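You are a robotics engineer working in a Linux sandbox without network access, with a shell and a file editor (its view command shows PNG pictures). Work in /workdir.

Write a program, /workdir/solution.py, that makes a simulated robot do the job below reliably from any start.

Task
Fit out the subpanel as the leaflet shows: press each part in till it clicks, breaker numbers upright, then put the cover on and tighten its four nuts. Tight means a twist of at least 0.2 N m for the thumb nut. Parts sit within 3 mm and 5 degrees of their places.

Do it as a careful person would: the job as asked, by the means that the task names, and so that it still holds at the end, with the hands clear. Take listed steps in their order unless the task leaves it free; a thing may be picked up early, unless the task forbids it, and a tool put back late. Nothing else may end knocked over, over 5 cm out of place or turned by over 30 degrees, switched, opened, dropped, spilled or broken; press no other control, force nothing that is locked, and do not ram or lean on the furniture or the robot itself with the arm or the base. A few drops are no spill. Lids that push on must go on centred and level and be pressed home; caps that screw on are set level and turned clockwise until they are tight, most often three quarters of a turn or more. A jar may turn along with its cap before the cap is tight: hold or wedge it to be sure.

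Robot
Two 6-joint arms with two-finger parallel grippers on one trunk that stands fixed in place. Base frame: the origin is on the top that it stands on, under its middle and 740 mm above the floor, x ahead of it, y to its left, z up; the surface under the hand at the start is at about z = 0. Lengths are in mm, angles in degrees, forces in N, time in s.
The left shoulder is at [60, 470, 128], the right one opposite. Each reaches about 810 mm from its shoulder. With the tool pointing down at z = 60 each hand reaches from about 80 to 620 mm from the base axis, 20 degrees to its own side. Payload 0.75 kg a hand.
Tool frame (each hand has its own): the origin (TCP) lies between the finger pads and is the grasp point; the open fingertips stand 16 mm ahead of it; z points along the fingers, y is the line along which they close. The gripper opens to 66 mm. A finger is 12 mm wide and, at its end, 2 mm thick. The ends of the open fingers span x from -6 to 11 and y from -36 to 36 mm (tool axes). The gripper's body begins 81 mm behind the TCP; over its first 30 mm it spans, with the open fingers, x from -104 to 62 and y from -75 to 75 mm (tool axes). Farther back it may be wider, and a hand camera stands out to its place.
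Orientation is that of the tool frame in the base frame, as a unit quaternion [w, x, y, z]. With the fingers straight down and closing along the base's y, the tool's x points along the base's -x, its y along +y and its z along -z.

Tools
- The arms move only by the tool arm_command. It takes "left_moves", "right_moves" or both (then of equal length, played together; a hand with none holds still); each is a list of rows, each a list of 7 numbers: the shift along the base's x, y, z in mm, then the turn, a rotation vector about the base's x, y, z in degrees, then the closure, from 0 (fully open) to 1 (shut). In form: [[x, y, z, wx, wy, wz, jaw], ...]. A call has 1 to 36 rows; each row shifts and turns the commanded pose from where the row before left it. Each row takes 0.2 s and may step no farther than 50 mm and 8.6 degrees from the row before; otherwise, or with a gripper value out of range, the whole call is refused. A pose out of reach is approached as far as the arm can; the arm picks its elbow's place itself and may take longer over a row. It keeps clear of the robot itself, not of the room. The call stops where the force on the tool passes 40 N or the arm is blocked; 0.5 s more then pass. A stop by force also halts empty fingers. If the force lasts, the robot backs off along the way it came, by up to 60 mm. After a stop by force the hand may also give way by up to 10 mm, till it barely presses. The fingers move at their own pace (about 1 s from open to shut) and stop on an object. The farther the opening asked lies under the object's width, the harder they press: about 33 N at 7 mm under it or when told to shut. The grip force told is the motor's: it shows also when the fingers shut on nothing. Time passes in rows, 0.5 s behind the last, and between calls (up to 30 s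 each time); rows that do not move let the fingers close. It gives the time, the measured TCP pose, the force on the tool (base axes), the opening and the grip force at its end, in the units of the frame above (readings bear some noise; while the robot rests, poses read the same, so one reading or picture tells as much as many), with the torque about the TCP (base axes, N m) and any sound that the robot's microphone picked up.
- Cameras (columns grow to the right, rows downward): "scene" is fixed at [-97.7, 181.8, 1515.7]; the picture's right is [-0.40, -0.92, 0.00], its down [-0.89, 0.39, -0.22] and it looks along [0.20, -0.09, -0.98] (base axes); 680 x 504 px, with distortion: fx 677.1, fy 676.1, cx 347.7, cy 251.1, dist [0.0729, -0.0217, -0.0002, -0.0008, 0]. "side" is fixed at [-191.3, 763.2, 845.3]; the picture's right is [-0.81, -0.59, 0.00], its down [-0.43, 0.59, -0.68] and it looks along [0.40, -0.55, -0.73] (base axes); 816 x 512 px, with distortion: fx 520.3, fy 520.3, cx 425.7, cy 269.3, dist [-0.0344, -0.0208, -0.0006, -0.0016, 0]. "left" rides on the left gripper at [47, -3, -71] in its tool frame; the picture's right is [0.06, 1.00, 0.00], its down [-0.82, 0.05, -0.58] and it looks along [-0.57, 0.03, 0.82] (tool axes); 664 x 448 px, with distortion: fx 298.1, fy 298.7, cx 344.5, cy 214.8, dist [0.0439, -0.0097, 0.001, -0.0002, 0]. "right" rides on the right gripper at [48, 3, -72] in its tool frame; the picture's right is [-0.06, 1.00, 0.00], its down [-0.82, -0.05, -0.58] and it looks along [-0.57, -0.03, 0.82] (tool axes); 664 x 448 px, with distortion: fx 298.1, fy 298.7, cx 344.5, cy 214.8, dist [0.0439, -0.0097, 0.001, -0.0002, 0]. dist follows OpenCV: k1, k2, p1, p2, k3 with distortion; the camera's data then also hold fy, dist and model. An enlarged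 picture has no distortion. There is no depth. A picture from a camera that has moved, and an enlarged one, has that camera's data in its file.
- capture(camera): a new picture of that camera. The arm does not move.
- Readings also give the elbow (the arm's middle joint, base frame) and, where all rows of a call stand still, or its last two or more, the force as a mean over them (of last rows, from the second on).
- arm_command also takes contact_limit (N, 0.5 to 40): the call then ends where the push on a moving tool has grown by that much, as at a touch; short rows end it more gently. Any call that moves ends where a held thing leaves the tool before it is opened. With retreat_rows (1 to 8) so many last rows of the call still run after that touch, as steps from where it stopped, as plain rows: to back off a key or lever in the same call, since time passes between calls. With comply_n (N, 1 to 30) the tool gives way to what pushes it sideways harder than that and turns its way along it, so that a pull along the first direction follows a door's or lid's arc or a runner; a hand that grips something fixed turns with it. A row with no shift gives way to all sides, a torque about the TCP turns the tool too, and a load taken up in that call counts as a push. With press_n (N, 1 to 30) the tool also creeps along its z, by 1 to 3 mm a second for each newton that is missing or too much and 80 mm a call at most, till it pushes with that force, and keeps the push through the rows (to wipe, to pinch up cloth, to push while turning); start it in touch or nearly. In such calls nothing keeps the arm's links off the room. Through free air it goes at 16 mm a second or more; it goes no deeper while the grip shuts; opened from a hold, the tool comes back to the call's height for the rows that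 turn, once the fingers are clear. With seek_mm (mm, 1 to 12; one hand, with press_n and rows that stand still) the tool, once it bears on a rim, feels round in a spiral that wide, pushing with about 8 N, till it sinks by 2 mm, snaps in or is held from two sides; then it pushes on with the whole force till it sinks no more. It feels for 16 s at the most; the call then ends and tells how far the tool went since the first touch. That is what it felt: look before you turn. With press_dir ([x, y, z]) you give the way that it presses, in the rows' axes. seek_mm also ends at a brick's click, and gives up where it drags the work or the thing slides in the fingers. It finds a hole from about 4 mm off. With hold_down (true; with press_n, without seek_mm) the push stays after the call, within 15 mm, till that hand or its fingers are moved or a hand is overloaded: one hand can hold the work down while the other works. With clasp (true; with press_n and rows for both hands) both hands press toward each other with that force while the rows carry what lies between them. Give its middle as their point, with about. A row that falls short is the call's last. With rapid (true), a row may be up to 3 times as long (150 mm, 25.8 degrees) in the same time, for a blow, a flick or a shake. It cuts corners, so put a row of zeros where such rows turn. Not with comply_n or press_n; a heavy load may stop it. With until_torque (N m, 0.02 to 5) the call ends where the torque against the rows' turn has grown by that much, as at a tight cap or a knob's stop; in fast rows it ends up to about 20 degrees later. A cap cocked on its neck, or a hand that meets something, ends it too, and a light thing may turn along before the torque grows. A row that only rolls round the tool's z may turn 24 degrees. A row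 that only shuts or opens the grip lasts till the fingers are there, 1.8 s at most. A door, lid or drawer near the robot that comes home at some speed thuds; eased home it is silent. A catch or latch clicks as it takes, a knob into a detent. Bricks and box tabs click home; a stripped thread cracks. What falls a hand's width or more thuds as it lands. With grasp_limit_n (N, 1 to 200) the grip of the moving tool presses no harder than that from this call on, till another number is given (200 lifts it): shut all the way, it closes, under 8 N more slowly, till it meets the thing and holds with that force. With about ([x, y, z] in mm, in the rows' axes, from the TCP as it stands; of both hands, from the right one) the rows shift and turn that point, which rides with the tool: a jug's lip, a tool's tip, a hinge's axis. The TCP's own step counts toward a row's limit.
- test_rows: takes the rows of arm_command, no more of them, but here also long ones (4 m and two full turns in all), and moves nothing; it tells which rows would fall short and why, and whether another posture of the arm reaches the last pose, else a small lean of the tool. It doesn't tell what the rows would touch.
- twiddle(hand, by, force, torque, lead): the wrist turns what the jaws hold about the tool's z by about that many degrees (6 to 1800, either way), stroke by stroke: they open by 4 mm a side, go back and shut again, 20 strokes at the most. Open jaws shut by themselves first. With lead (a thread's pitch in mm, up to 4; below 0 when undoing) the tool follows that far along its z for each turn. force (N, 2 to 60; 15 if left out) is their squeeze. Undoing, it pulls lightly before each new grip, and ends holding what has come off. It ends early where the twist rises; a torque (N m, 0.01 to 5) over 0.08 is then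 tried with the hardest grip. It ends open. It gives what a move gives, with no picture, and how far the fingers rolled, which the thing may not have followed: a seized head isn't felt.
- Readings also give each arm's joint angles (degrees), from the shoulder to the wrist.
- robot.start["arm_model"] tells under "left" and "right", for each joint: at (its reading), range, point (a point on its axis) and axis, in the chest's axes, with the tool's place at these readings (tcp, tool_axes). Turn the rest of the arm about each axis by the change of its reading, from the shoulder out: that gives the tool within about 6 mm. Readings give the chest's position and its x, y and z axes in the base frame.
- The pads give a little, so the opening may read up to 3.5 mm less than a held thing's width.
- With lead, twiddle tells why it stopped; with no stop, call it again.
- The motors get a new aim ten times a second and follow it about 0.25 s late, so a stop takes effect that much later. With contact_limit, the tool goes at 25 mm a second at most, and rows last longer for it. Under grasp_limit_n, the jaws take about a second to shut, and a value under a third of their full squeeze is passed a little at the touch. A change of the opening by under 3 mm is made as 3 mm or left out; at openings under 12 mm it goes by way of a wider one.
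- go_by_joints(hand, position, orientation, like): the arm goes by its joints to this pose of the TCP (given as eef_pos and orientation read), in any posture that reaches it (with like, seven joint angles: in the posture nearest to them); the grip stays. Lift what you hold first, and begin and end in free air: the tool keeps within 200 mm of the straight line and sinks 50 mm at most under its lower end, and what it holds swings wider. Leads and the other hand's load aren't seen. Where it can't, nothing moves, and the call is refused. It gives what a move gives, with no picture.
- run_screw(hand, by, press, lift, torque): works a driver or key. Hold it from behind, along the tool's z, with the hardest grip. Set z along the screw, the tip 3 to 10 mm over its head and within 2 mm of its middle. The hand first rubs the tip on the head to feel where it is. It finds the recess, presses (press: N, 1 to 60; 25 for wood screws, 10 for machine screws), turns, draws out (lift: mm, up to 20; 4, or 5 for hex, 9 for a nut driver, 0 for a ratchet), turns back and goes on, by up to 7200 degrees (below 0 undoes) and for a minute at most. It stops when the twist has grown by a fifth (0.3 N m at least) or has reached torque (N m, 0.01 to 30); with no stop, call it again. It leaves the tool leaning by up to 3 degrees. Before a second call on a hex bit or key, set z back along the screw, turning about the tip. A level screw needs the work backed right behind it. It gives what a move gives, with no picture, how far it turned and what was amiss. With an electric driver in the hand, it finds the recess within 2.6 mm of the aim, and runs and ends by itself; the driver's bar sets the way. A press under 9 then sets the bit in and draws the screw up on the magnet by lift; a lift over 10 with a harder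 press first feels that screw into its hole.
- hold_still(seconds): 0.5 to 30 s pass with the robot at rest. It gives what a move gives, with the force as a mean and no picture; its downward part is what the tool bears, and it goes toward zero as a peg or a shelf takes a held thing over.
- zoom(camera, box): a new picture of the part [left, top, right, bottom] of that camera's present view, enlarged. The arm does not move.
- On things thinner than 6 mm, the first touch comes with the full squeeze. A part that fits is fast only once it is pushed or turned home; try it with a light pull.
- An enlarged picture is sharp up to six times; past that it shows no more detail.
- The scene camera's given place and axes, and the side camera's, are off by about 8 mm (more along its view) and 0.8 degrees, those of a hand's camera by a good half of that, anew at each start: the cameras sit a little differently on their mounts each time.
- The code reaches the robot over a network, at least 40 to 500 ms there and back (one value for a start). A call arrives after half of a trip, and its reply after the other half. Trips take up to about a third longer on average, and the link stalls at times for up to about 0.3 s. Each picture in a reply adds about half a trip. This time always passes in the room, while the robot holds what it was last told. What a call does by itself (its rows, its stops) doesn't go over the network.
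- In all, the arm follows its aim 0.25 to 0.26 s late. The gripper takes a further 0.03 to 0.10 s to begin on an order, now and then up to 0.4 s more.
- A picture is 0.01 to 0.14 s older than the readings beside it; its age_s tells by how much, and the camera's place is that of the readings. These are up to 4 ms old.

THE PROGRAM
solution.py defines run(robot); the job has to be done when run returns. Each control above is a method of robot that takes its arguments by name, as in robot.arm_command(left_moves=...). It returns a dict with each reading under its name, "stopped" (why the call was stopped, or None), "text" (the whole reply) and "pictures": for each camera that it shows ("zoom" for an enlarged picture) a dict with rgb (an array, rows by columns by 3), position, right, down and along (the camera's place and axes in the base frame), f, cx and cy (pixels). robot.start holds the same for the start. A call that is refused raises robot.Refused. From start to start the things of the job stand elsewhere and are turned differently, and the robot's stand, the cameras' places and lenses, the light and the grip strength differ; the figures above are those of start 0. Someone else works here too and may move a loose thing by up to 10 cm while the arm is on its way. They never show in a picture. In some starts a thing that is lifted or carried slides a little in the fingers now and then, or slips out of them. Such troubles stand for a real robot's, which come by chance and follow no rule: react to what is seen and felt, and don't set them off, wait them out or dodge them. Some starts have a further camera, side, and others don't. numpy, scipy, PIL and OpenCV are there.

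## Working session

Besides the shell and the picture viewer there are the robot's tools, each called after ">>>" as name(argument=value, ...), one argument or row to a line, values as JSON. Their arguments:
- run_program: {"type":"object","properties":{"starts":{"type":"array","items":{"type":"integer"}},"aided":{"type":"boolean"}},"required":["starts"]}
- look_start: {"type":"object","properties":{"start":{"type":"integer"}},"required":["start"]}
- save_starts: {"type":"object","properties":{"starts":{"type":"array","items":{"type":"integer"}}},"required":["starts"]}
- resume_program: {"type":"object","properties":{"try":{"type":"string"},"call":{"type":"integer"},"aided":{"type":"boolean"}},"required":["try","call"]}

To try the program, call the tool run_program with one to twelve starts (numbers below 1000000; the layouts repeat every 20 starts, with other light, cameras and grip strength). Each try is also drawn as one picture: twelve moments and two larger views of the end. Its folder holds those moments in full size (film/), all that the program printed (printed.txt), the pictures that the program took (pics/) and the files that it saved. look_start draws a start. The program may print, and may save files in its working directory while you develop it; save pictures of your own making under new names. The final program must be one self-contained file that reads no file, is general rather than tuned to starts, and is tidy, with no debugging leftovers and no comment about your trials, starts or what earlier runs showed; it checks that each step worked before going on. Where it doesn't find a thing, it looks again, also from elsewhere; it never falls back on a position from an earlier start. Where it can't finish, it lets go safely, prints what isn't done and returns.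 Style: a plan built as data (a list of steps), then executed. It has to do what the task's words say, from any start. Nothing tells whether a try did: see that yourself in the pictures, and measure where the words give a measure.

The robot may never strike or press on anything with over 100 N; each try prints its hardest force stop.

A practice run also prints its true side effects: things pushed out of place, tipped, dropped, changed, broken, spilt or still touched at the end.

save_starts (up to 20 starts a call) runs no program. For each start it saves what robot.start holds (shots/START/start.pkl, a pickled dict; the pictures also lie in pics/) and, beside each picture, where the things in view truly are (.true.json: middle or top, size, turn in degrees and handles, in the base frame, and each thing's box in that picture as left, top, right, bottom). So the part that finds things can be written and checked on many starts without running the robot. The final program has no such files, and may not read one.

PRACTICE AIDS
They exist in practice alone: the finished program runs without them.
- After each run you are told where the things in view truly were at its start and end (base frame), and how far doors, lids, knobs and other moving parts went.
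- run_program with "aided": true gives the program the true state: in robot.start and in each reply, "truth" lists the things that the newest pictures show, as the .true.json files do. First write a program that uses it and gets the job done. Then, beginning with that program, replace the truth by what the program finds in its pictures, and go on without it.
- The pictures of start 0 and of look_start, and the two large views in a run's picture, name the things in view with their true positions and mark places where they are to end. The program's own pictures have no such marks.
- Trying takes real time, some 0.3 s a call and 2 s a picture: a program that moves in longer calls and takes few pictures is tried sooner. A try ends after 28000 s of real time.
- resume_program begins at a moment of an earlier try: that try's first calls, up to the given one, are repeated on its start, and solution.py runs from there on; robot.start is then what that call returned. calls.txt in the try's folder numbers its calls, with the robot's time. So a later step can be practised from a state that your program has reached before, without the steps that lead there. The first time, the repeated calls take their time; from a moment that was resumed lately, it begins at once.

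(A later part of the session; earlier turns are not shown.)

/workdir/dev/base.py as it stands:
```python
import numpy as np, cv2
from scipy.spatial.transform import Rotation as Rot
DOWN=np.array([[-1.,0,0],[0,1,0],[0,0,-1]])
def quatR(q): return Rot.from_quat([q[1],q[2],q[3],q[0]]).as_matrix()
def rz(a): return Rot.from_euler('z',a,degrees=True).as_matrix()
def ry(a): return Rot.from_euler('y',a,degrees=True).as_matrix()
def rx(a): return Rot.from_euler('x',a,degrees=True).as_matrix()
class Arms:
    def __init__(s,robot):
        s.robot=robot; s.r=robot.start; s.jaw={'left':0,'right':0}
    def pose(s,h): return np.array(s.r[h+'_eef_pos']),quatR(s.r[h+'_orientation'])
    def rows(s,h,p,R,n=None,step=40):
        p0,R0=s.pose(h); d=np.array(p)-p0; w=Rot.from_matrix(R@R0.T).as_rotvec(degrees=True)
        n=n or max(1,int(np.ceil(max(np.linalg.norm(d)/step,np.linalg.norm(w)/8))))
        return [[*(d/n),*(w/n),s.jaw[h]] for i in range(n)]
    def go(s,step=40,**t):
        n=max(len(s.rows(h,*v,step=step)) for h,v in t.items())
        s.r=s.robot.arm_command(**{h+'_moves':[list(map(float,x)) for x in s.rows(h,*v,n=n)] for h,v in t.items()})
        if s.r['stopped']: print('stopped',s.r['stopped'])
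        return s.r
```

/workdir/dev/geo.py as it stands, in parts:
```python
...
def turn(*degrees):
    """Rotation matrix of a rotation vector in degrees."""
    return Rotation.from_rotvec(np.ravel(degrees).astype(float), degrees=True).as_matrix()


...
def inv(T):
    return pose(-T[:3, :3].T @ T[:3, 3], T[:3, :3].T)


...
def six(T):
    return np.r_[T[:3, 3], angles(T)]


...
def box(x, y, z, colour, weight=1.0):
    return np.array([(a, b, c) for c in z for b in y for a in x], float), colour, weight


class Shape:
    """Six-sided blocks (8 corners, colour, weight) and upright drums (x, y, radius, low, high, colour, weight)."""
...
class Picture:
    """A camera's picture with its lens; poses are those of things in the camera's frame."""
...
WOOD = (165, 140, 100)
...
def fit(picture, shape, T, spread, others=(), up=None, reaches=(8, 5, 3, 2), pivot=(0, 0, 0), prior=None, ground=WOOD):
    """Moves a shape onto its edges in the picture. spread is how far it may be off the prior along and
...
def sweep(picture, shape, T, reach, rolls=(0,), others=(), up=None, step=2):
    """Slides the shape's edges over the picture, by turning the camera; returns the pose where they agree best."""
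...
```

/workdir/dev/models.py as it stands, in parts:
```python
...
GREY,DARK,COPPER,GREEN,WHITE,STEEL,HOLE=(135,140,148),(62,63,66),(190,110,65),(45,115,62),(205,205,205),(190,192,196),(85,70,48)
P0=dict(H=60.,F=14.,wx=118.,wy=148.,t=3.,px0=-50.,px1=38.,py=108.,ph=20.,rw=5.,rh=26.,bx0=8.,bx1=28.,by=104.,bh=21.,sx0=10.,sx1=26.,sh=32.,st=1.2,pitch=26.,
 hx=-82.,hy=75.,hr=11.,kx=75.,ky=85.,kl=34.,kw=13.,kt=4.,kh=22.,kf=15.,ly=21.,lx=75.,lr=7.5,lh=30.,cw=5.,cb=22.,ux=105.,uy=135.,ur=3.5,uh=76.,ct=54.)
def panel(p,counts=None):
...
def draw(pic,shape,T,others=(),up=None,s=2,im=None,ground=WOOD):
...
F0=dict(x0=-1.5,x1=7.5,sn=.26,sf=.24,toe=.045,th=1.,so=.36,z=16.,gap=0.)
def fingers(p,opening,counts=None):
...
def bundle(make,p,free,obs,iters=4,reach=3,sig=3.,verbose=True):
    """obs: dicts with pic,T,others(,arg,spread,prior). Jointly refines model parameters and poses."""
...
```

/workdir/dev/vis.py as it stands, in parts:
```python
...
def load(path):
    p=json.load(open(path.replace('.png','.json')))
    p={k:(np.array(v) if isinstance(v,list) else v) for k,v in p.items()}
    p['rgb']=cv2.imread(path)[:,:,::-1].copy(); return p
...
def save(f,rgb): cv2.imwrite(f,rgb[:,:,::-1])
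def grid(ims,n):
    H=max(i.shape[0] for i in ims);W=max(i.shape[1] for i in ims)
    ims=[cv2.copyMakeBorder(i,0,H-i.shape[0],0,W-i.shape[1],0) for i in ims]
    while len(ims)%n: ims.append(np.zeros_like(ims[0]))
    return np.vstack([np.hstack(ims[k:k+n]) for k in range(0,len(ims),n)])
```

View /tmp/a.png

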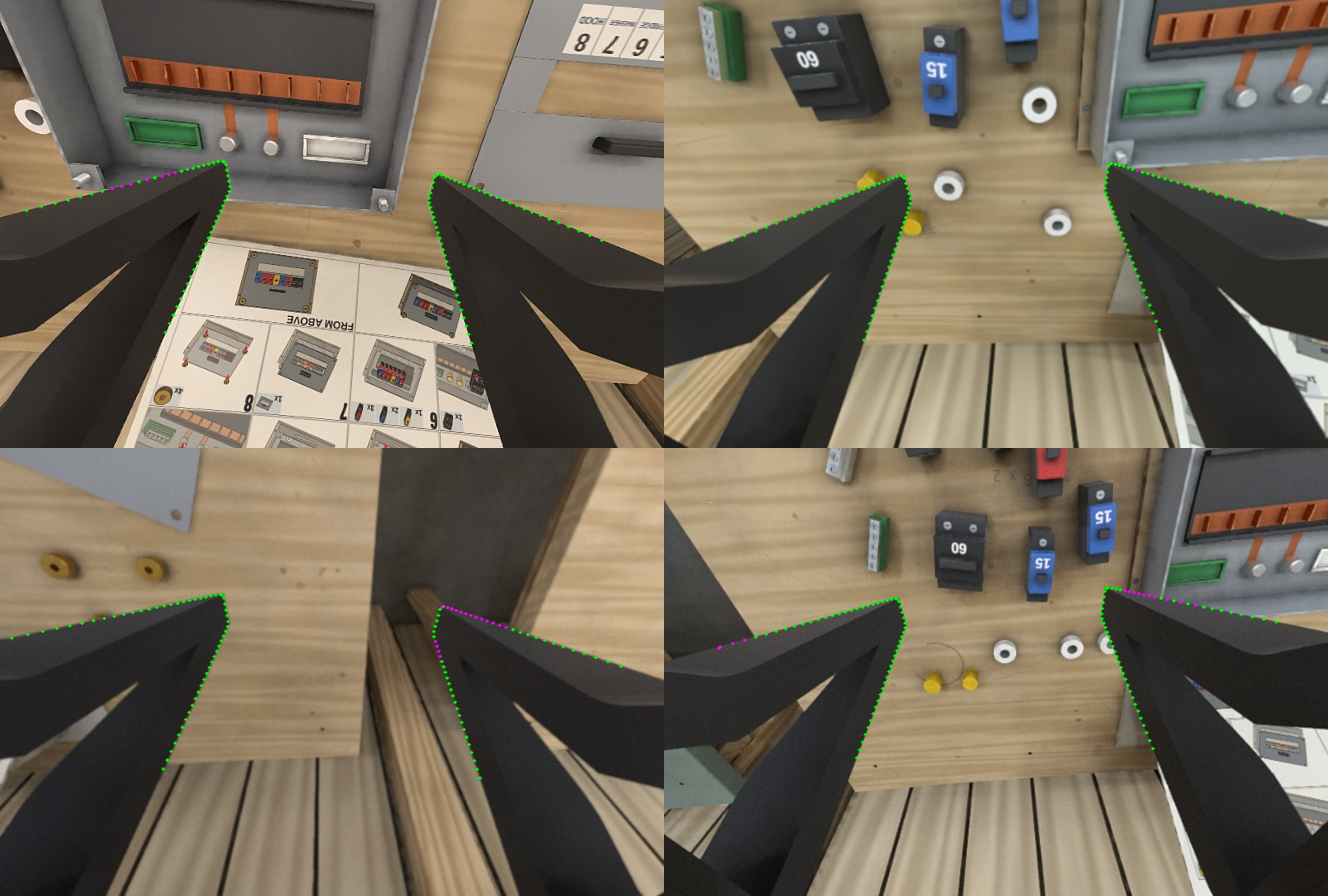

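```bash
cd /workdir/dev; sed -i 's/^F0=.*/F0=dict(x0=-1.8,x1=8.1,sn=.226,sf=.319,toe=.078,th=1.5,so=.274,z=16.,gap=0.)/' models.py; cat >> models.py <<'E'

def fit_fingers(pic,Tt,opening=66):
    T0=inv(pic.place)@Tt; S=fingers(F0,opening); best=None
    for dz in (-8,0,8):
        T=sweep(pic,S,T0@pose((0,0,dz)),40,up=-T0[:3,2],step=3); T=pose(T[:3,3],T0[:3,:3])
        T,sc,_=fit(pic,S,T,[5,5,5,.5,.5,.5],up=-T0[:3,2],prior=T0,reaches=(20,14,8,5,3,3),pivot=(47,0,-71))
        if best is None or sc>best[0]: best=sc,T
    return best[1]
E
cat > cal_panel.py <<'E'
from vis import *
from models import *
from base import quatR
import pickle,time
fs=[f for f in sorted(glob.glob('../runs/006_start1/pics/*right.png')) if '/000_' not in f]
log=pickle.load(open('../runs/006_start1/log.pkl','rb'))
tool=lambda l:pose(l['right_eef_pos'],quatR(l['right_orientation']))
Tf=fit_fingers(Picture(load(fs[19])),tool(log[19])); Fg=[(fingers(F0,66),Tf)]
p=dict(P0); S=panel(p); W=pose((345,-165,0)); obs=[]
for i in range(1,14):
    pic=Picture(load(fs[i])); T0=Tf@inv(tool(log[i]))@W
    t=time.time()
    T=sweep(pic,S,T0,45,(-6,-3,0,3,6),Fg,step=3); t1=time.time()
    T,sc,_=fit(pic,S,T,[20,20,20,5,5,5],Fg,reaches=(16,12,8,5,3,2))
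    print(i,round(sc,2),round(t1-t,2),round(time.time()-t1,2))
    obs.append(dict(pic=pic,T=T,others=Fg,tool=tool(log[i])))
free=[k for k in p if k not in('F','wy','t','kf')]
p=bundle(panel,p,free,obs,4,6,verbose=False)
p=bundle(panel,p,free,obs,4,3)
pickle.dump((p,obs,Tf),open('panel.pkl','wb'))
for o in obs: print(round(o['score'],2),six(o['tool']@inv(Tf)@o['T']).round(1))
save('/tmp/a.png',grid([draw(o['pic'],panel(p),o['T'],Fg,s=1) for o in [obs[k] for k in (1,2,6,8,10,11)]],2))
E
time python3 cal_panel.py
```

```text
1 0.62 0.34 0.16
2 0.67 0.31 0.21
3 0.58 0.32 0.22
4 0.68 0.32 0.19
5 0.72 0.34 0.18
6 0.53 0.32 0.19
7 0.6 0.33 0.22
8 0.46 0.32 0.18
9 0.58 0.32 0.21
10 0.49 0.33 0.17
11 0.57 0.33 0.16
12 0.52 0.32 0.15
13 0.6 0.31 0.13
0 rms 0.386 n 6158 score 0.814
1 rms 0.369 n 6277 score 0.817
2 rms 0.36 n 6324 score 0.818
3 rms 0.357 n 6373 score 0.82
H=67.142~0.06, wx=118.037~0.03, px0=-48.367~0.03, px1=38.994~0.04, py=107.929~0.04, ph=19.177~0.06, rw=4.789~0.03, rh=25.312~0.06, bx0=8.739~0.03, bx1=29.814~0.03, by=104.440~0.05, bh=19.723~0.06, sx0=11.601~0.05, sx1=27.110~0.05, sh=26.879~0.09, st=0.454~0.03, pitch=26.283~0.01, hx=-81.640~0.04, hy=74.883~0.03, hr=10.758~0.01, kx=76.238~0.04, ky=85.962~0.04, kl=34.410~0.02, kw=13.377~0.02, kt=3.853~0.04, kh=17.758~0.06, ly=20.943~0.02, lx=76.076~0.06, lr=7.833~0.02, lh=29.450~0.10, cw=4.806~0.02, cb=22.218~0.06, ux=103.660~0.18, uy=134.936~0.23, ur=3.441~0.10, uh=77.316~0.20, ct=54.848~0.88
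0.82 [ 336.4 -152.9   -2.3   -1.4   -1.6    2.7]
0.88 [ 345.7 -149.6    1.3   -0.8   -1.7    2.5]
0.84 [ 344.  -145.6    2.3   -0.8   -1.4    3. ]
0.91 [ 3.441e+02 -1.501e+02 -1.000e-01 -9.000e-01 -1.600e+00  2.800e+00]
0.9 [ 3.432e+02 -1.494e+02 -1.400e+00 -3.000e-01 -1.500e+00  2.600e+00]
0.89 [ 339.5 -150.1   -1.    -0.8   -1.4    3. ]
0.88 [ 338.9 -150.2   -1.3   -0.9   -1.3    3. ]
0.74 [ 3.433e+02 -1.508e+02 -3.000e-01 -8.000e-01 -1.400e+00  2.700e+00]
0.77 [ 342.4 -153.4   -1.5   -1.    -1.2    2.7]
0.71 [ 342.9 -152.1   -1.3   -0.9   -1.4    3. ]
0.78 [ 343.5 -152.2   -1.3   -0.9   -1.5    2.9]
0.76 [ 342.3 -152.9   -1.8   -0.9   -1.9    3.1]
0.77 [ 343.5 -153.9   -2.2   -1.    -1.7    2.9]
real	0m28.400s
user	0m39.863s
sys	0m0.751s
```

View /tmp/a.png

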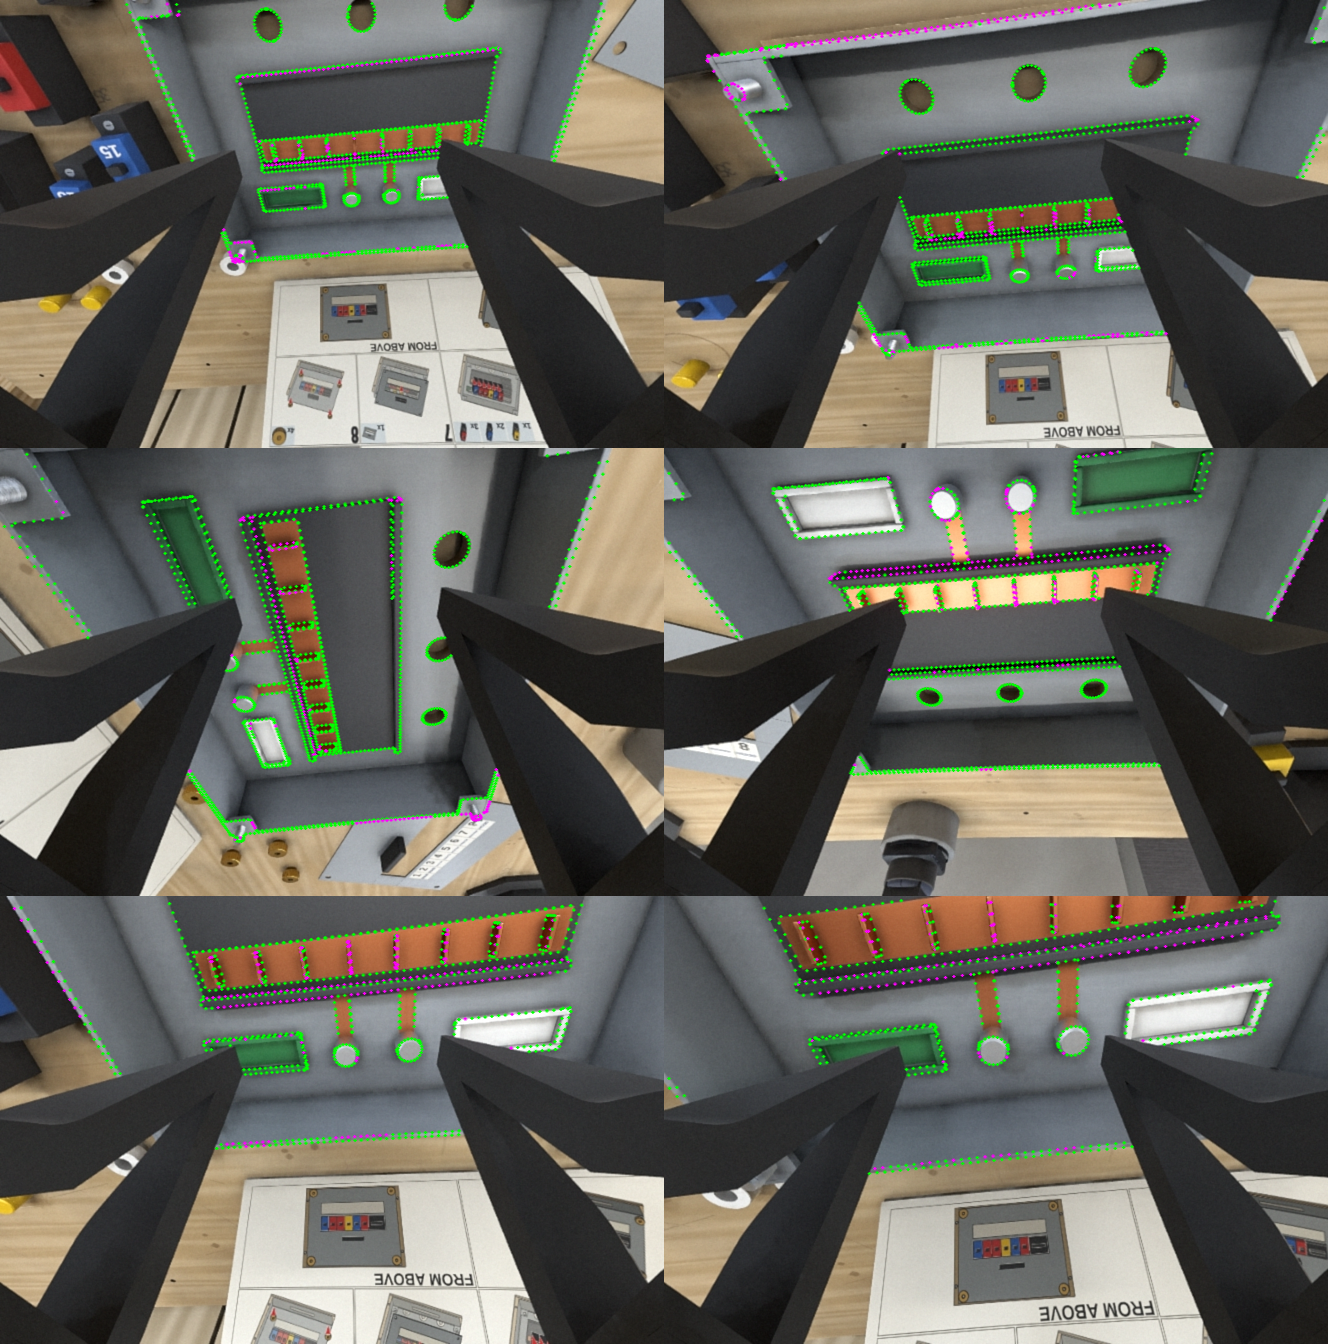

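```bash
cd /workdir
cat > solution.py <<'E'
import sys; sys.path.insert(0,'/workdir/dev')
from base import *
import json,pickle
def run(robot):
    a=Arms(robot); log=[]
    def view(h,p,R,look=(),z=3):
        a.go(**{h:(p,R)}); a.r=robot.hold_still(seconds=0.5)
        r=robot.capture(camera=h); c=r['pictures'][h]
        e={k:v for k,v in a.r.items() if k not in('pictures',)}; e['pic']=c; e['zooms']=[]; e['hand']=h; log.append(e)
        for X in look:
            d=np.array(X)-c['position']; u=c['cx']+c['f']*(d@c['right'])/(d@c['along']); v=c['cy']+c['f']*(d@c['down'])/(d@c['along'])
            w,hh=332/z,224/z; u=np.clip(u,w,664-w); v=np.clip(v,hh,448-hh)
            e['zooms'].append(robot.zoom(camera=h,box=[int(u-w),int(v-hh),int(u+w),int(v+hh)])['pictures']['zoom'])
    H='right'
    view(H,[330,-470,250],DOWN)
    view(H,[260,-290,150],DOWN,[(243,-287,70)])
    view(H,[230,-260,120],ry(-25)@DOWN,[(243,-287,70),(262,-230,14)])
    view(H,[255,-270,125],rz(-60)@ry(-25)@DOWN,[(243,-287,70)])
    view(H,[440,-270,125],ry(-25)@DOWN,[(450,-282,70),(422,-235,20)])
    view(H,[430,-220,90],DOWN,[(422,-235,20),(420,-160,20)])
    view(H,[400,-170,90],ry(-25)@DOWN,[(422,-235,20),(420,-150,20),(365,-160,25)])
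    view(H,[365,-190,95],rz(90)@ry(-20)@DOWN,[(365,-160,25),(300,-160,25),(420,-150,20)])
    view(H,[420,-190,100],rz(90)@ry(-10)@DOWN,[(420,-150,25),(420,-70,20)])
    view(H,[300,-150,110],rz(150)@DOWN,[(265,-150,14)])
    view(H,[300,-400,160],DOWN)
    view(H,[240,-540,120],DOWN,[(231,-538,40)],2)
    view(H,[240,-550,100],rz(90)@ry(-25)@DOWN,[(231,-538,40)],2)
    view(H,[350,-530,100],rz(90)@ry(-25)@DOWN,[(360,-515,40)],2)
    view(H,[360,-515,120],DOWN,[(360,-515,40)],2)
    view(H,[340,-530,100],rz(45)@ry(-25)@DOWN,[(360,-515,40)],2)
    view(H,[346,-613,120],DOWN)
    view(H,[346,-613,70],rz(-20)@DOWN,[(346,-613,13)],2)
    view(H,[340,-625,55],rz(60)@ry(-25)@DOWN,[(346,-613,13)],2)
    view(H,[250,-625,55],rz(60)@ry(-25)@DOWN,[(254,-615,13)],2)
    view(H,[265,-620,70],rz(-30)@DOWN,[(254,-615,13)],2)
    view(H,[330,-470,250],DOWN)
    for j in (.2,.4,.6,.8,1,0):
        a.jaw[H]=j; view(H,[330,-470,250],DOWN)
    H='left'
    view(H,[300,230,250],DOWN)
    view(H,[250,230,150],rz(-23)@DOWN)
    view(H,[300,215,70],rz(-23)@ry(-15)@DOWN,[(315,208,13)],2)
    view(H,[300,230,70],rz(-110)@ry(-15)@DOWN,[(315,208,13)],2)
    view(H,[260,230,150],rz(-110)@DOWN)
    view(H,[460,190,80],DOWN,[(462,190,8)])
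    view(H,[440,190,40],ry(-35)@DOWN,[(462,190,8)])
    pickle.dump(log,open('log.pkl','wb'))
E
```

```text
(no output)
```

>>> run_program(
  starts=[1],
)

```text
start 1: the program ran to its end; ended at 111 s after 135 calls; force stops 0; side effects: none; picture: runs/008_start1/film.png
truly, at the start (base frame, mm): panel cover middle [262.0, 230.0, 13.0], turned -113.0 degrees; cable bushing middle [505.0, -328.0, 11.0], turned -85.0 degrees; cable bushing middle [508.0, -384.0, 11.0], turned -105.0 degrees; cable bushing middle [506.0, -480.0, 11.0], turned -95.0 degrees; neutral bar middle [254.0, -615.0, 13.0], turned -35.0 degrees; ground bar middle [346.0, -613.0, 13.0], turned -23.0 degrees; lug cover middle [554.0, -539.0, 12.0], turned -82.0 degrees; lug cover middle [554.0, -597.0, 12.0], turned -119.0 degrees; double breaker middle [360.0, -515.0, 35.0], turned -101.0 degrees; red breaker middle [231.0, -538.0, 35.0], turned -85.0 degrees; blue breaker middle [384.0, -428.0, 35.0], turned -97.0 degrees; yellow breaker middle [195.0, -364.0, 35.0], turned -80.0 degrees; red breaker middle [232.0, -465.0, 35.0], turned -81.0 degrees; red breaker middle [275.0, -416.0, 35.0], turned -91.0 degrees; blue breaker middle [346.0, -366.0, 35.0], turned -87.0 degrees; thumb nut middle [521.0, 18.0, 8.0], turned -65.0 degrees
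truly, at the end (base frame, mm): panel cover middle [262.0, 230.0, 13.0], turned -113.0 degrees; cable bushing middle [505.0, -328.0, 11.0], turned -85.0 degrees; cable bushing middle [508.0, -384.0, 11.0], turned -105.0 degrees; cable bushing middle [506.0, -480.0, 11.0], turned -95.0 degrees; neutral bar middle [254.0, -615.0, 13.0], turned -35.0 degrees; ground bar middle [346.0, -613.0, 13.0], turned -23.0 degrees; lug cover middle [554.0, -539.0, 12.0], turned -82.0 degrees; lug cover middle [554.0, -597.0, 12.0], turned -119.0 degrees; double breaker middle [360.0, -515.0, 35.0], turned -101.0 degrees; red breaker middle [231.0, -538.0, 35.0], turned -85.0 degrees; blue breaker middle [384.0, -428.0, 35.0], turned -97.0 degrees; yellow breaker middle [195.0, -364.0, 35.0], turned -80.0 degrees; red breaker middle [232.0, -465.0, 35.0], turned -81.0 degrees; red breaker middle [275.0, -416.0, 35.0], turned -91.0 degrees; blue breaker middle [346.0, -366.0, 35.0], turned -87.0 degrees; thumb nut middle [521.0, 18.0, 8.0], turned -65.0 degrees
```

```bash
cd /workdir/dev; python3 - <<'E'
from vis import *
import pickle
log=pickle.load(open('../runs/008_start1/log.pkl','rb'))
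Z=[]
for i,e in enumerate(log):
    for j,z in enumerate(e['zooms']):
        im=(255*(z['rgb']/255.)**.7).astype(np.uint8); im=cv2.resize(im,(498,336),interpolation=cv2.INTER_AREA); cv2.putText(im,f'{i}.{j}',(5,330),0,.7,(255,255,0),2); Z.append(im)
print(len(Z))
save('/tmp/a.png',grid([Z[i] for i in (1,3,4,6,8,9,10,11,12,13,14,15)],3)); save('/tmp/b.png',grid([Z[i] for i in (17,18,19,20,21,22,23,24,26,27,28,29)],3))
E
```

```text
30
```

View /tmp/a.png

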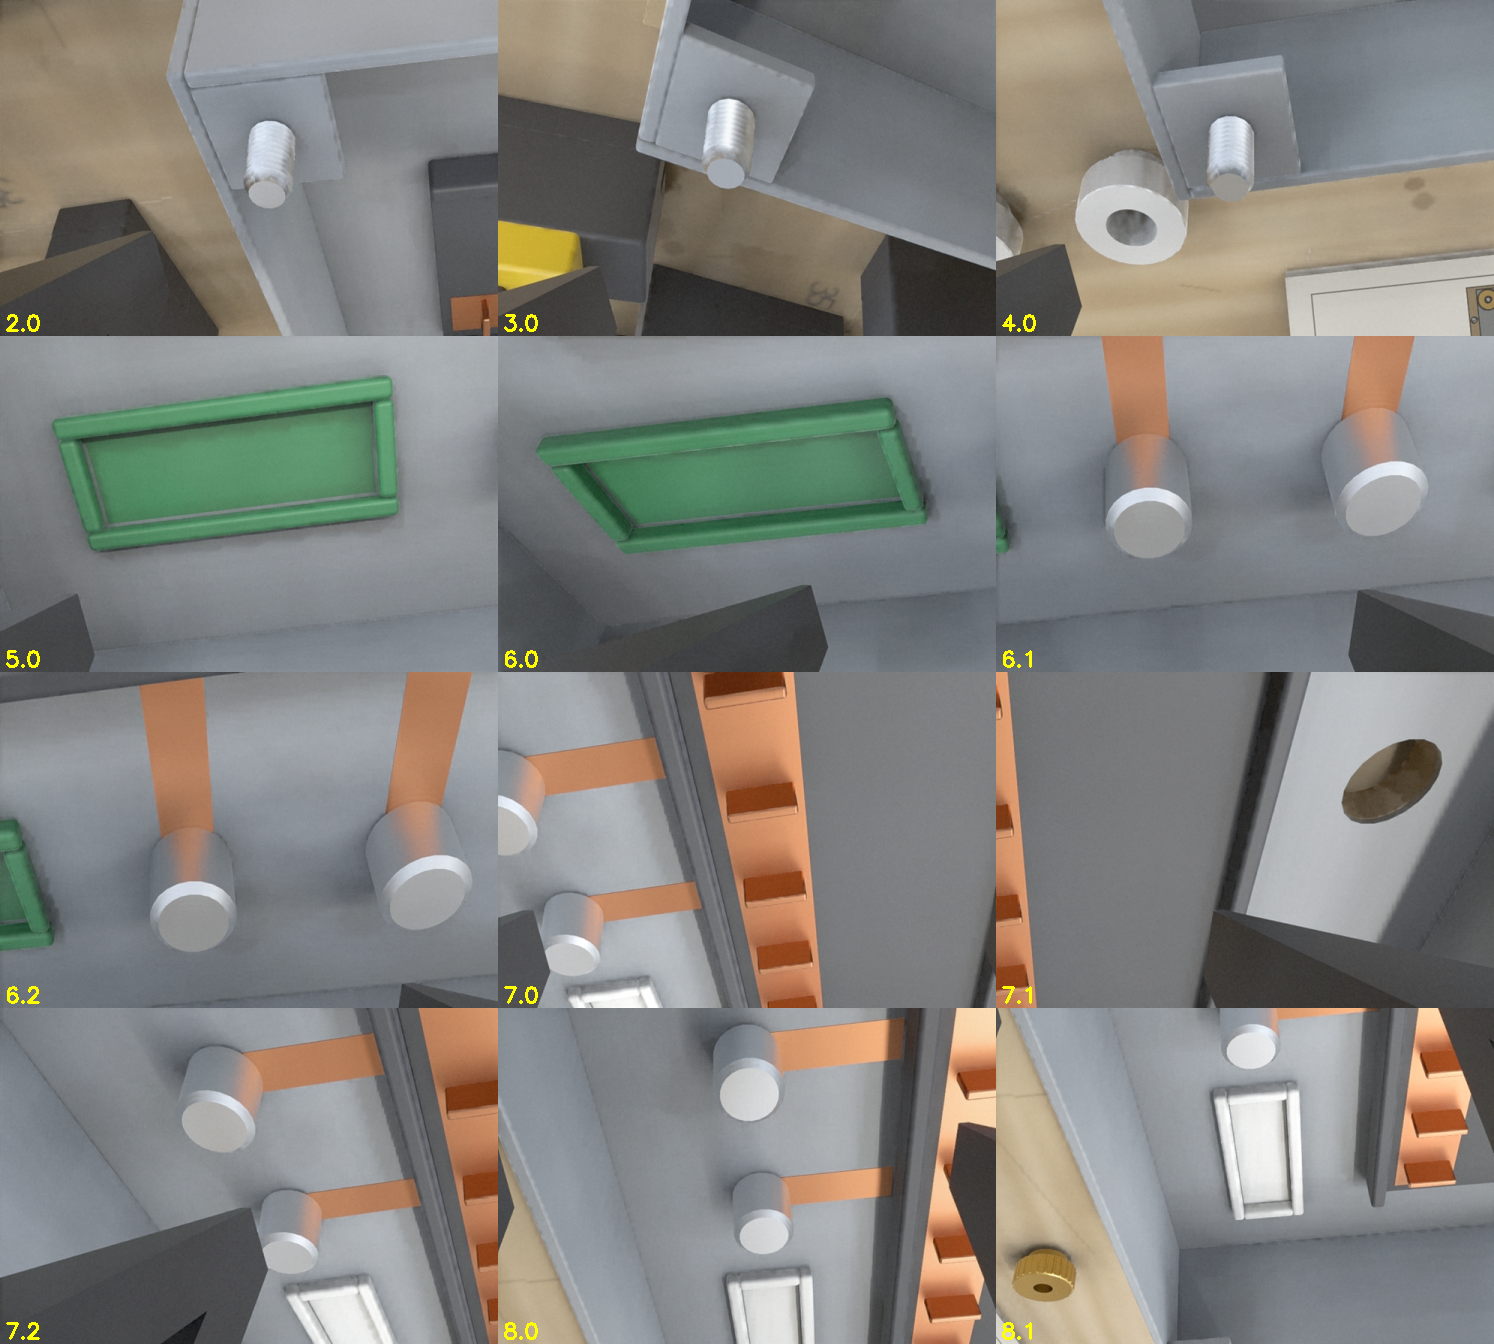

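View /tmp/b.png

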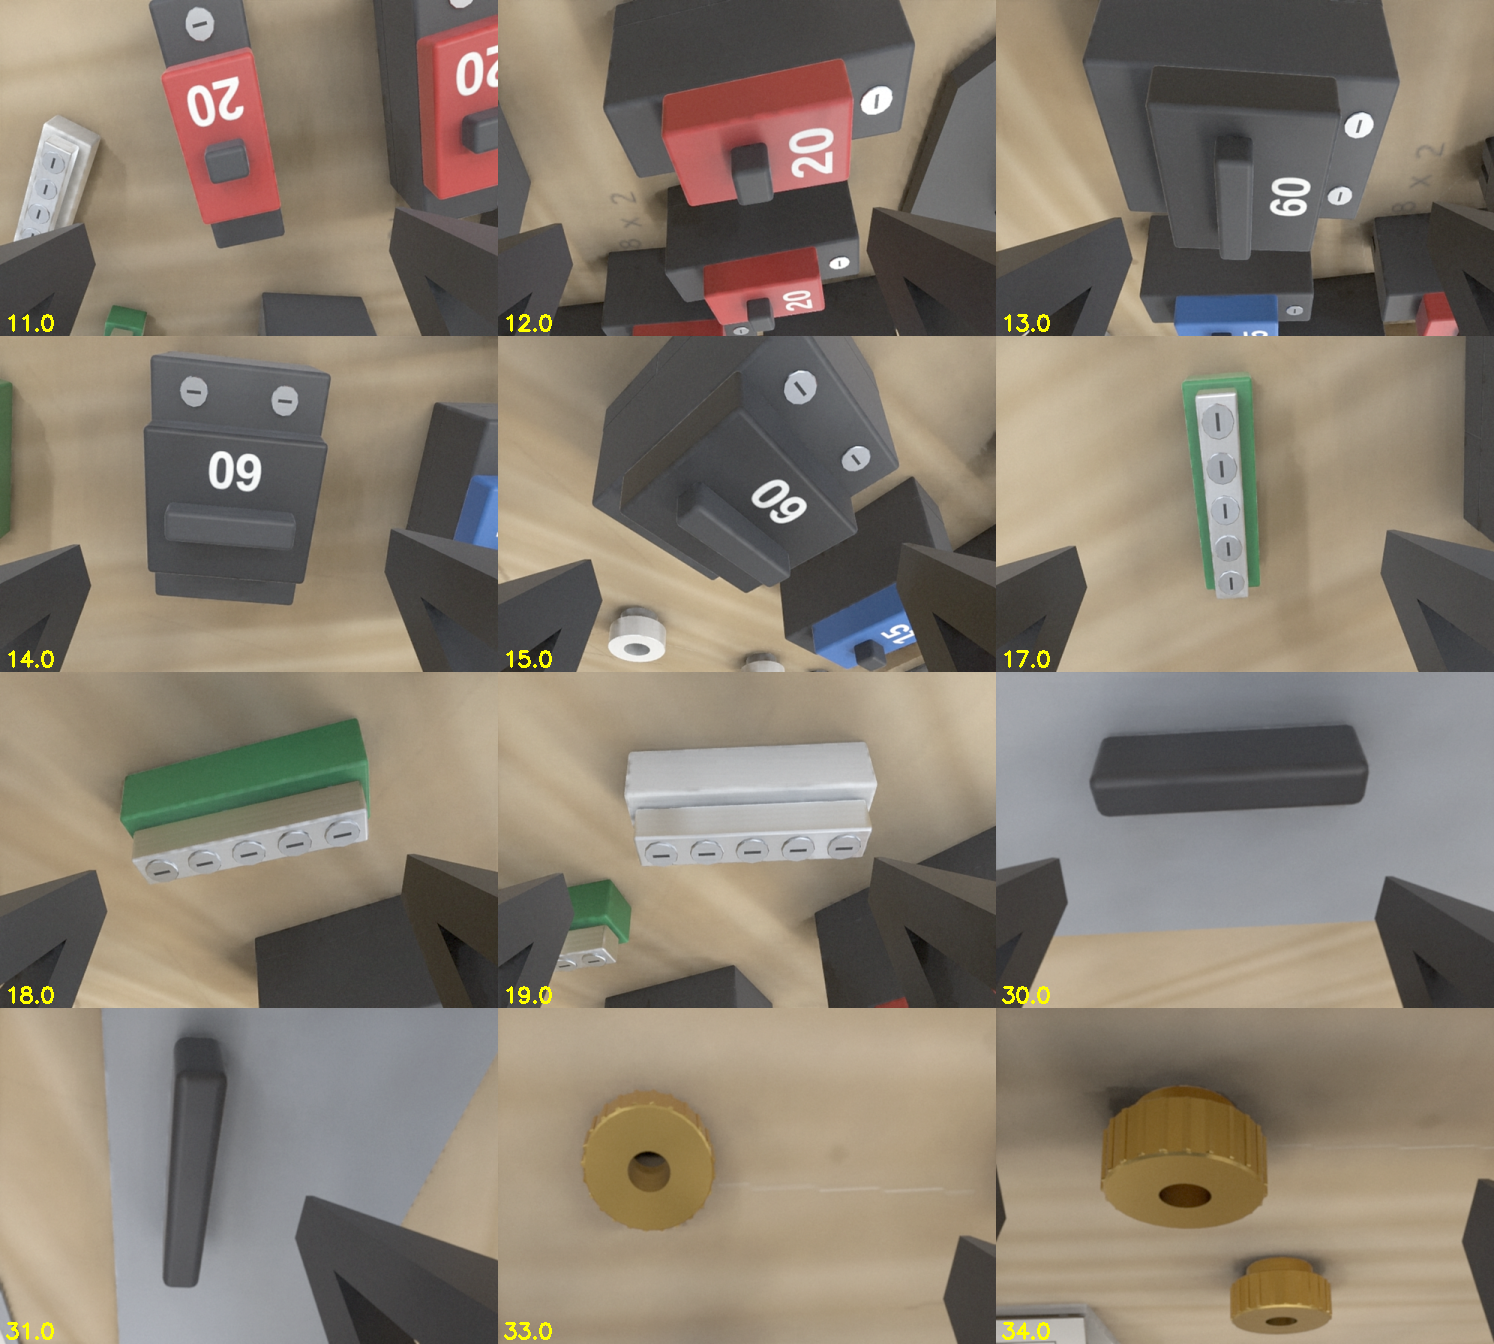

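```bash
cd /workdir/dev; cat >> models.py <<'E'

IVORY,YELLOW,BRASS,RED,BLUE,BLACK,BORE,SHEET,PAPER=(215,215,213),(200,160,20),(160,120,45),(185,55,55),(50,90,170),(55,55,58),(85,85,85),(135,142,155),(215,215,212)
def lid(x,y,r,z,c,w=1): return (x,y,r,z-.3,z+.02,c,w)
BU=dict(R=16.,H=22.,n=8.,r=10.3,b=7.5)
def bushing(p,counts=None):
    g=type('o',(),p); return Shape([],[(0,0,g.R,g.n,g.H,IVORY,1),(0,0,g.r,0,g.n,(170,170,168),.5),lid(0,0,g.b,g.H,BORE)],2.,counts)
LU=dict(R=12.5,H=23.,r=11.5)
def lugcover(p,counts=None):
    g=type('o',(),p); return Shape([],[(0,0,g.R,0,g.H-1,YELLOW,1),(0,0,g.r,g.H-1,g.H,YELLOW,0)],2.,counts)
NU=dict(R=12.8,H=15.,n=4.,r=9.,b=4.3)
def nut(p,counts=None):
    g=type('o',(),p); return Shape([],[(0,0,g.R,g.n,g.H,BRASS,1),(0,0,g.r,0,g.n,BRASS,.5),lid(0,0,g.b,g.H,(70,45,15))],2.,counts)
BA=dict(W=9.,L=30.,h=14.,w=5.,l=27.,H=24.5)
def bar(p,c,counts=None):
    g=type('o',(),p); return Shape([box((-g.W,g.W),(-g.L,g.L),(0,g.h),c),box((-g.w,g.w),(-g.l,g.l),(g.h,g.H),(175,175,178))],[],2.,counts)
BR=dict(L=38.,W=12.7,h=47.,l=22.,w=11.7,H=59.,t0=1.,t1=9.,tw=5.,T=69.,sx=-30.,sr=4.,sh=.8,D=13.15)
def breaker(p,c,dbl,counts=None):
    g=type('o',(),p); d=g.D*dbl
    return Shape([box((-g.L,g.L),(-g.W-d,g.W+d),(0,g.h),BLACK),box((-g.l,g.l),(-g.w-d,g.w+d),(g.h,g.H),c),box((g.t0,g.t1),(-g.tw-d,g.tw+d),(g.H,g.T),BLACK,.5)],
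      [(g.sx,y,g.sr,g.h,g.h+g.sh,STEEL,1) for y in ((-d,d) if dbl else (0,))],2.5,counts)
CO=dict(X=118.,Y=148.,t=2.,w0=-28.,w1=19.,wy=106.,hx=50.,hw=6.,hl=32.,H=26.,ux=104.,uy=134.,r=5.,l0=-75.,l1=-36.,ly=105.)
def cover(p,counts=None):
    g=type('o',(),p); z=(0,g.t)
    return Shape([box((-g.X,g.w0),(-g.Y,g.Y),z,SHEET),box((g.w1,g.X),(-g.Y,g.Y),z,SHEET),box((g.w0,g.w1),(-g.Y,-g.wy),z,SHEET),box((g.w0,g.w1),(g.wy,g.Y),z,SHEET),
      box((g.hx-g.hw,g.hx+g.hw),(-g.hl,g.hl),(g.t,g.H),BLACK),box((g.l0,g.l1),(-g.ly,g.ly),(g.t,g.t+.1),PAPER)],[lid(a*g.ux,b*g.uy,g.r,g.t,WOOD) for a in(1,-1) for b in(1,-1)],4.,counts)
E
cat > cal_parts.py <<'E'
from vis import *
from models import *
from base import quatR
import pickle,time,sys
log=pickle.load(open('../runs/008_start1/log.pkl','rb'))
tool=lambda l:pose(l[l['hand']+'_eef_pos'],quatR(l[l['hand']+'_orientation']))
Tf={'right':fit_fingers(Picture(log[16]['pic']),tool(log[16])),'left':fit_fingers(Picture(log[28]['pic']),tool(log[28]))}
print(six(Tf['right']).round(2),six(pickle.load(open('panel.pkl','rb'))[2]).round(2))
def gather(make,p,items,reach=50,rolls=(-6,-3,0,3,6)):
    obs=[]
    for i,W,arg in items:
        l=log[i]; pic=Picture(l['pic']); h=l['hand']; Fg=[(fingers(F0,66),Tf[h])]; S=make(p,*arg)
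        T=sweep(pic,S,Tf[h]@inv(tool(l))@W,reach,rolls,Fg,step=3)
        T,sc,_=fit(pic,S,T,[10,10,10,2,2,4],Fg,reaches=(12,12,8,5,3,2))
        obs.append(dict(pic=pic,T=T,others=Fg,arg=arg,i=i,spread=[10,10,10,2,2,4],prior=T))
        for z in l['zooms']:
            pz=Picture(z); Tz,sc,_=fit(pz,S,T,[3,3,3,1,1,1],Fg,reaches=(12,8,5,3))
            obs.append(dict(pic=pz,T=Tz,others=Fg,arg=arg,i=i,spread=[3,3,3,1,1,1],prior=T,zoom=1))
    return obs
ims=[]
def do(make,p,items,free,show,**k):
    obs=gather(make,p,items,**k); p=bundle(make,p,free,obs,4,12,verbose=False); p=bundle(make,p,free,obs,3,6,verbose=False); p=bundle(make,p,free,obs,1,3)
    print([(o['i'],round(float(o['score']),2)) for o in obs])
    for k in show: o=obs[k]; ims.append(cv2.resize(draw(o['pic'],make(p,*o['arg']),o['T'],o['others'],s=1),(498,336),interpolation=cv2.INTER_AREA))
    return p
at=lambda x,y,a:pose((x,y,0),turn(0,0,a+90))
if __name__=='__main__':
  do(breaker,BR,[(i,at(231,-538,-85),(RED,0)) for i in (11,12)]+[(i,at(360,-515,-101),(BLACK,1)) for i in (13,14,15)]+[(10,at(384,-428,-97),(BLUE,0))],[k for k in BR if k not in('L','D')],(1,3,5,7))
  do(bar,BA,[(i,at(346,-613,-23),(GREEN,)) for i in (17,18)]+[(i,at(254,-615,-35),(WHITE,)) for i in (19,20)],[k for k in BA if k!='L'],(1,3,5,7))
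  do(cover,CO,[(i,at(262,230,-113),()) for i in (28,29,30,31,32)],[k for k in CO if k not in('Y','t')],(0,1,3,6))
  save('/tmp/a.png',grid(ims,3))
E
time python3 cal_parts.py
```

```text
[ -2.3   -6.38  87.15  26.75  28.97 -89.98] [ -2.23  -6.27  87.1   26.86  28.93 -89.81]
0 rms 0.417 n 1485 score 0.743
W=12.528~0.02, h=45.980~0.13, l=21.996~0.02, w=12.650~0.01, H=59.968~0.14, t0=-1.999~0.04, t1=6.445~0.05, tw=5.537~0.04, T=68.813~0.16, sx=-30.544~0.01, sr=3.925~0.01, sh=1.101~0.04
[(11, 0.85), (11, 0.82), (12, 0.74), (12, 0.66), (13, 0.77), (13, 0.67), (14, 0.73), (14, 0.72), (15, 0.69), (15, 0.67), (10, 0.84)]
0 rms 0.415 n 845 score 0.766
W=9.139~0.01, h=15.090~0.05, w=5.213~0.01, l=28.131~0.02, H=25.176~0.06
[(17, 0.87), (17, 0.89), (18, 0.74), (18, 0.7), (19, 0.7), (19, 0.74), (20, 0.79), (20, 0.69)]
0 rms 0.287 n 1710 score 0.774
X=118.002~0.09, w0=-28.464~0.06, w1=18.236~0.06, wy=106.838~0.06, hx=47.423~0.10, hw=0.000~0.01, hl=35.109~0.11, H=23.154~0.17, ux=103.648~0.10, uy=133.437~0.09, r=4.179~0.04, l0=-70.829~0.07, l1=-34.387~0.06, ly=106.174~0.11
[(28, 0.86), (29, 0.89), (30, 0.74), (30, 0.52), (31, 0.85), (31, 0.66), (32, 0.89)]
real	0m15.099s
user	0m18.494s
sys	0m0.610s
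```

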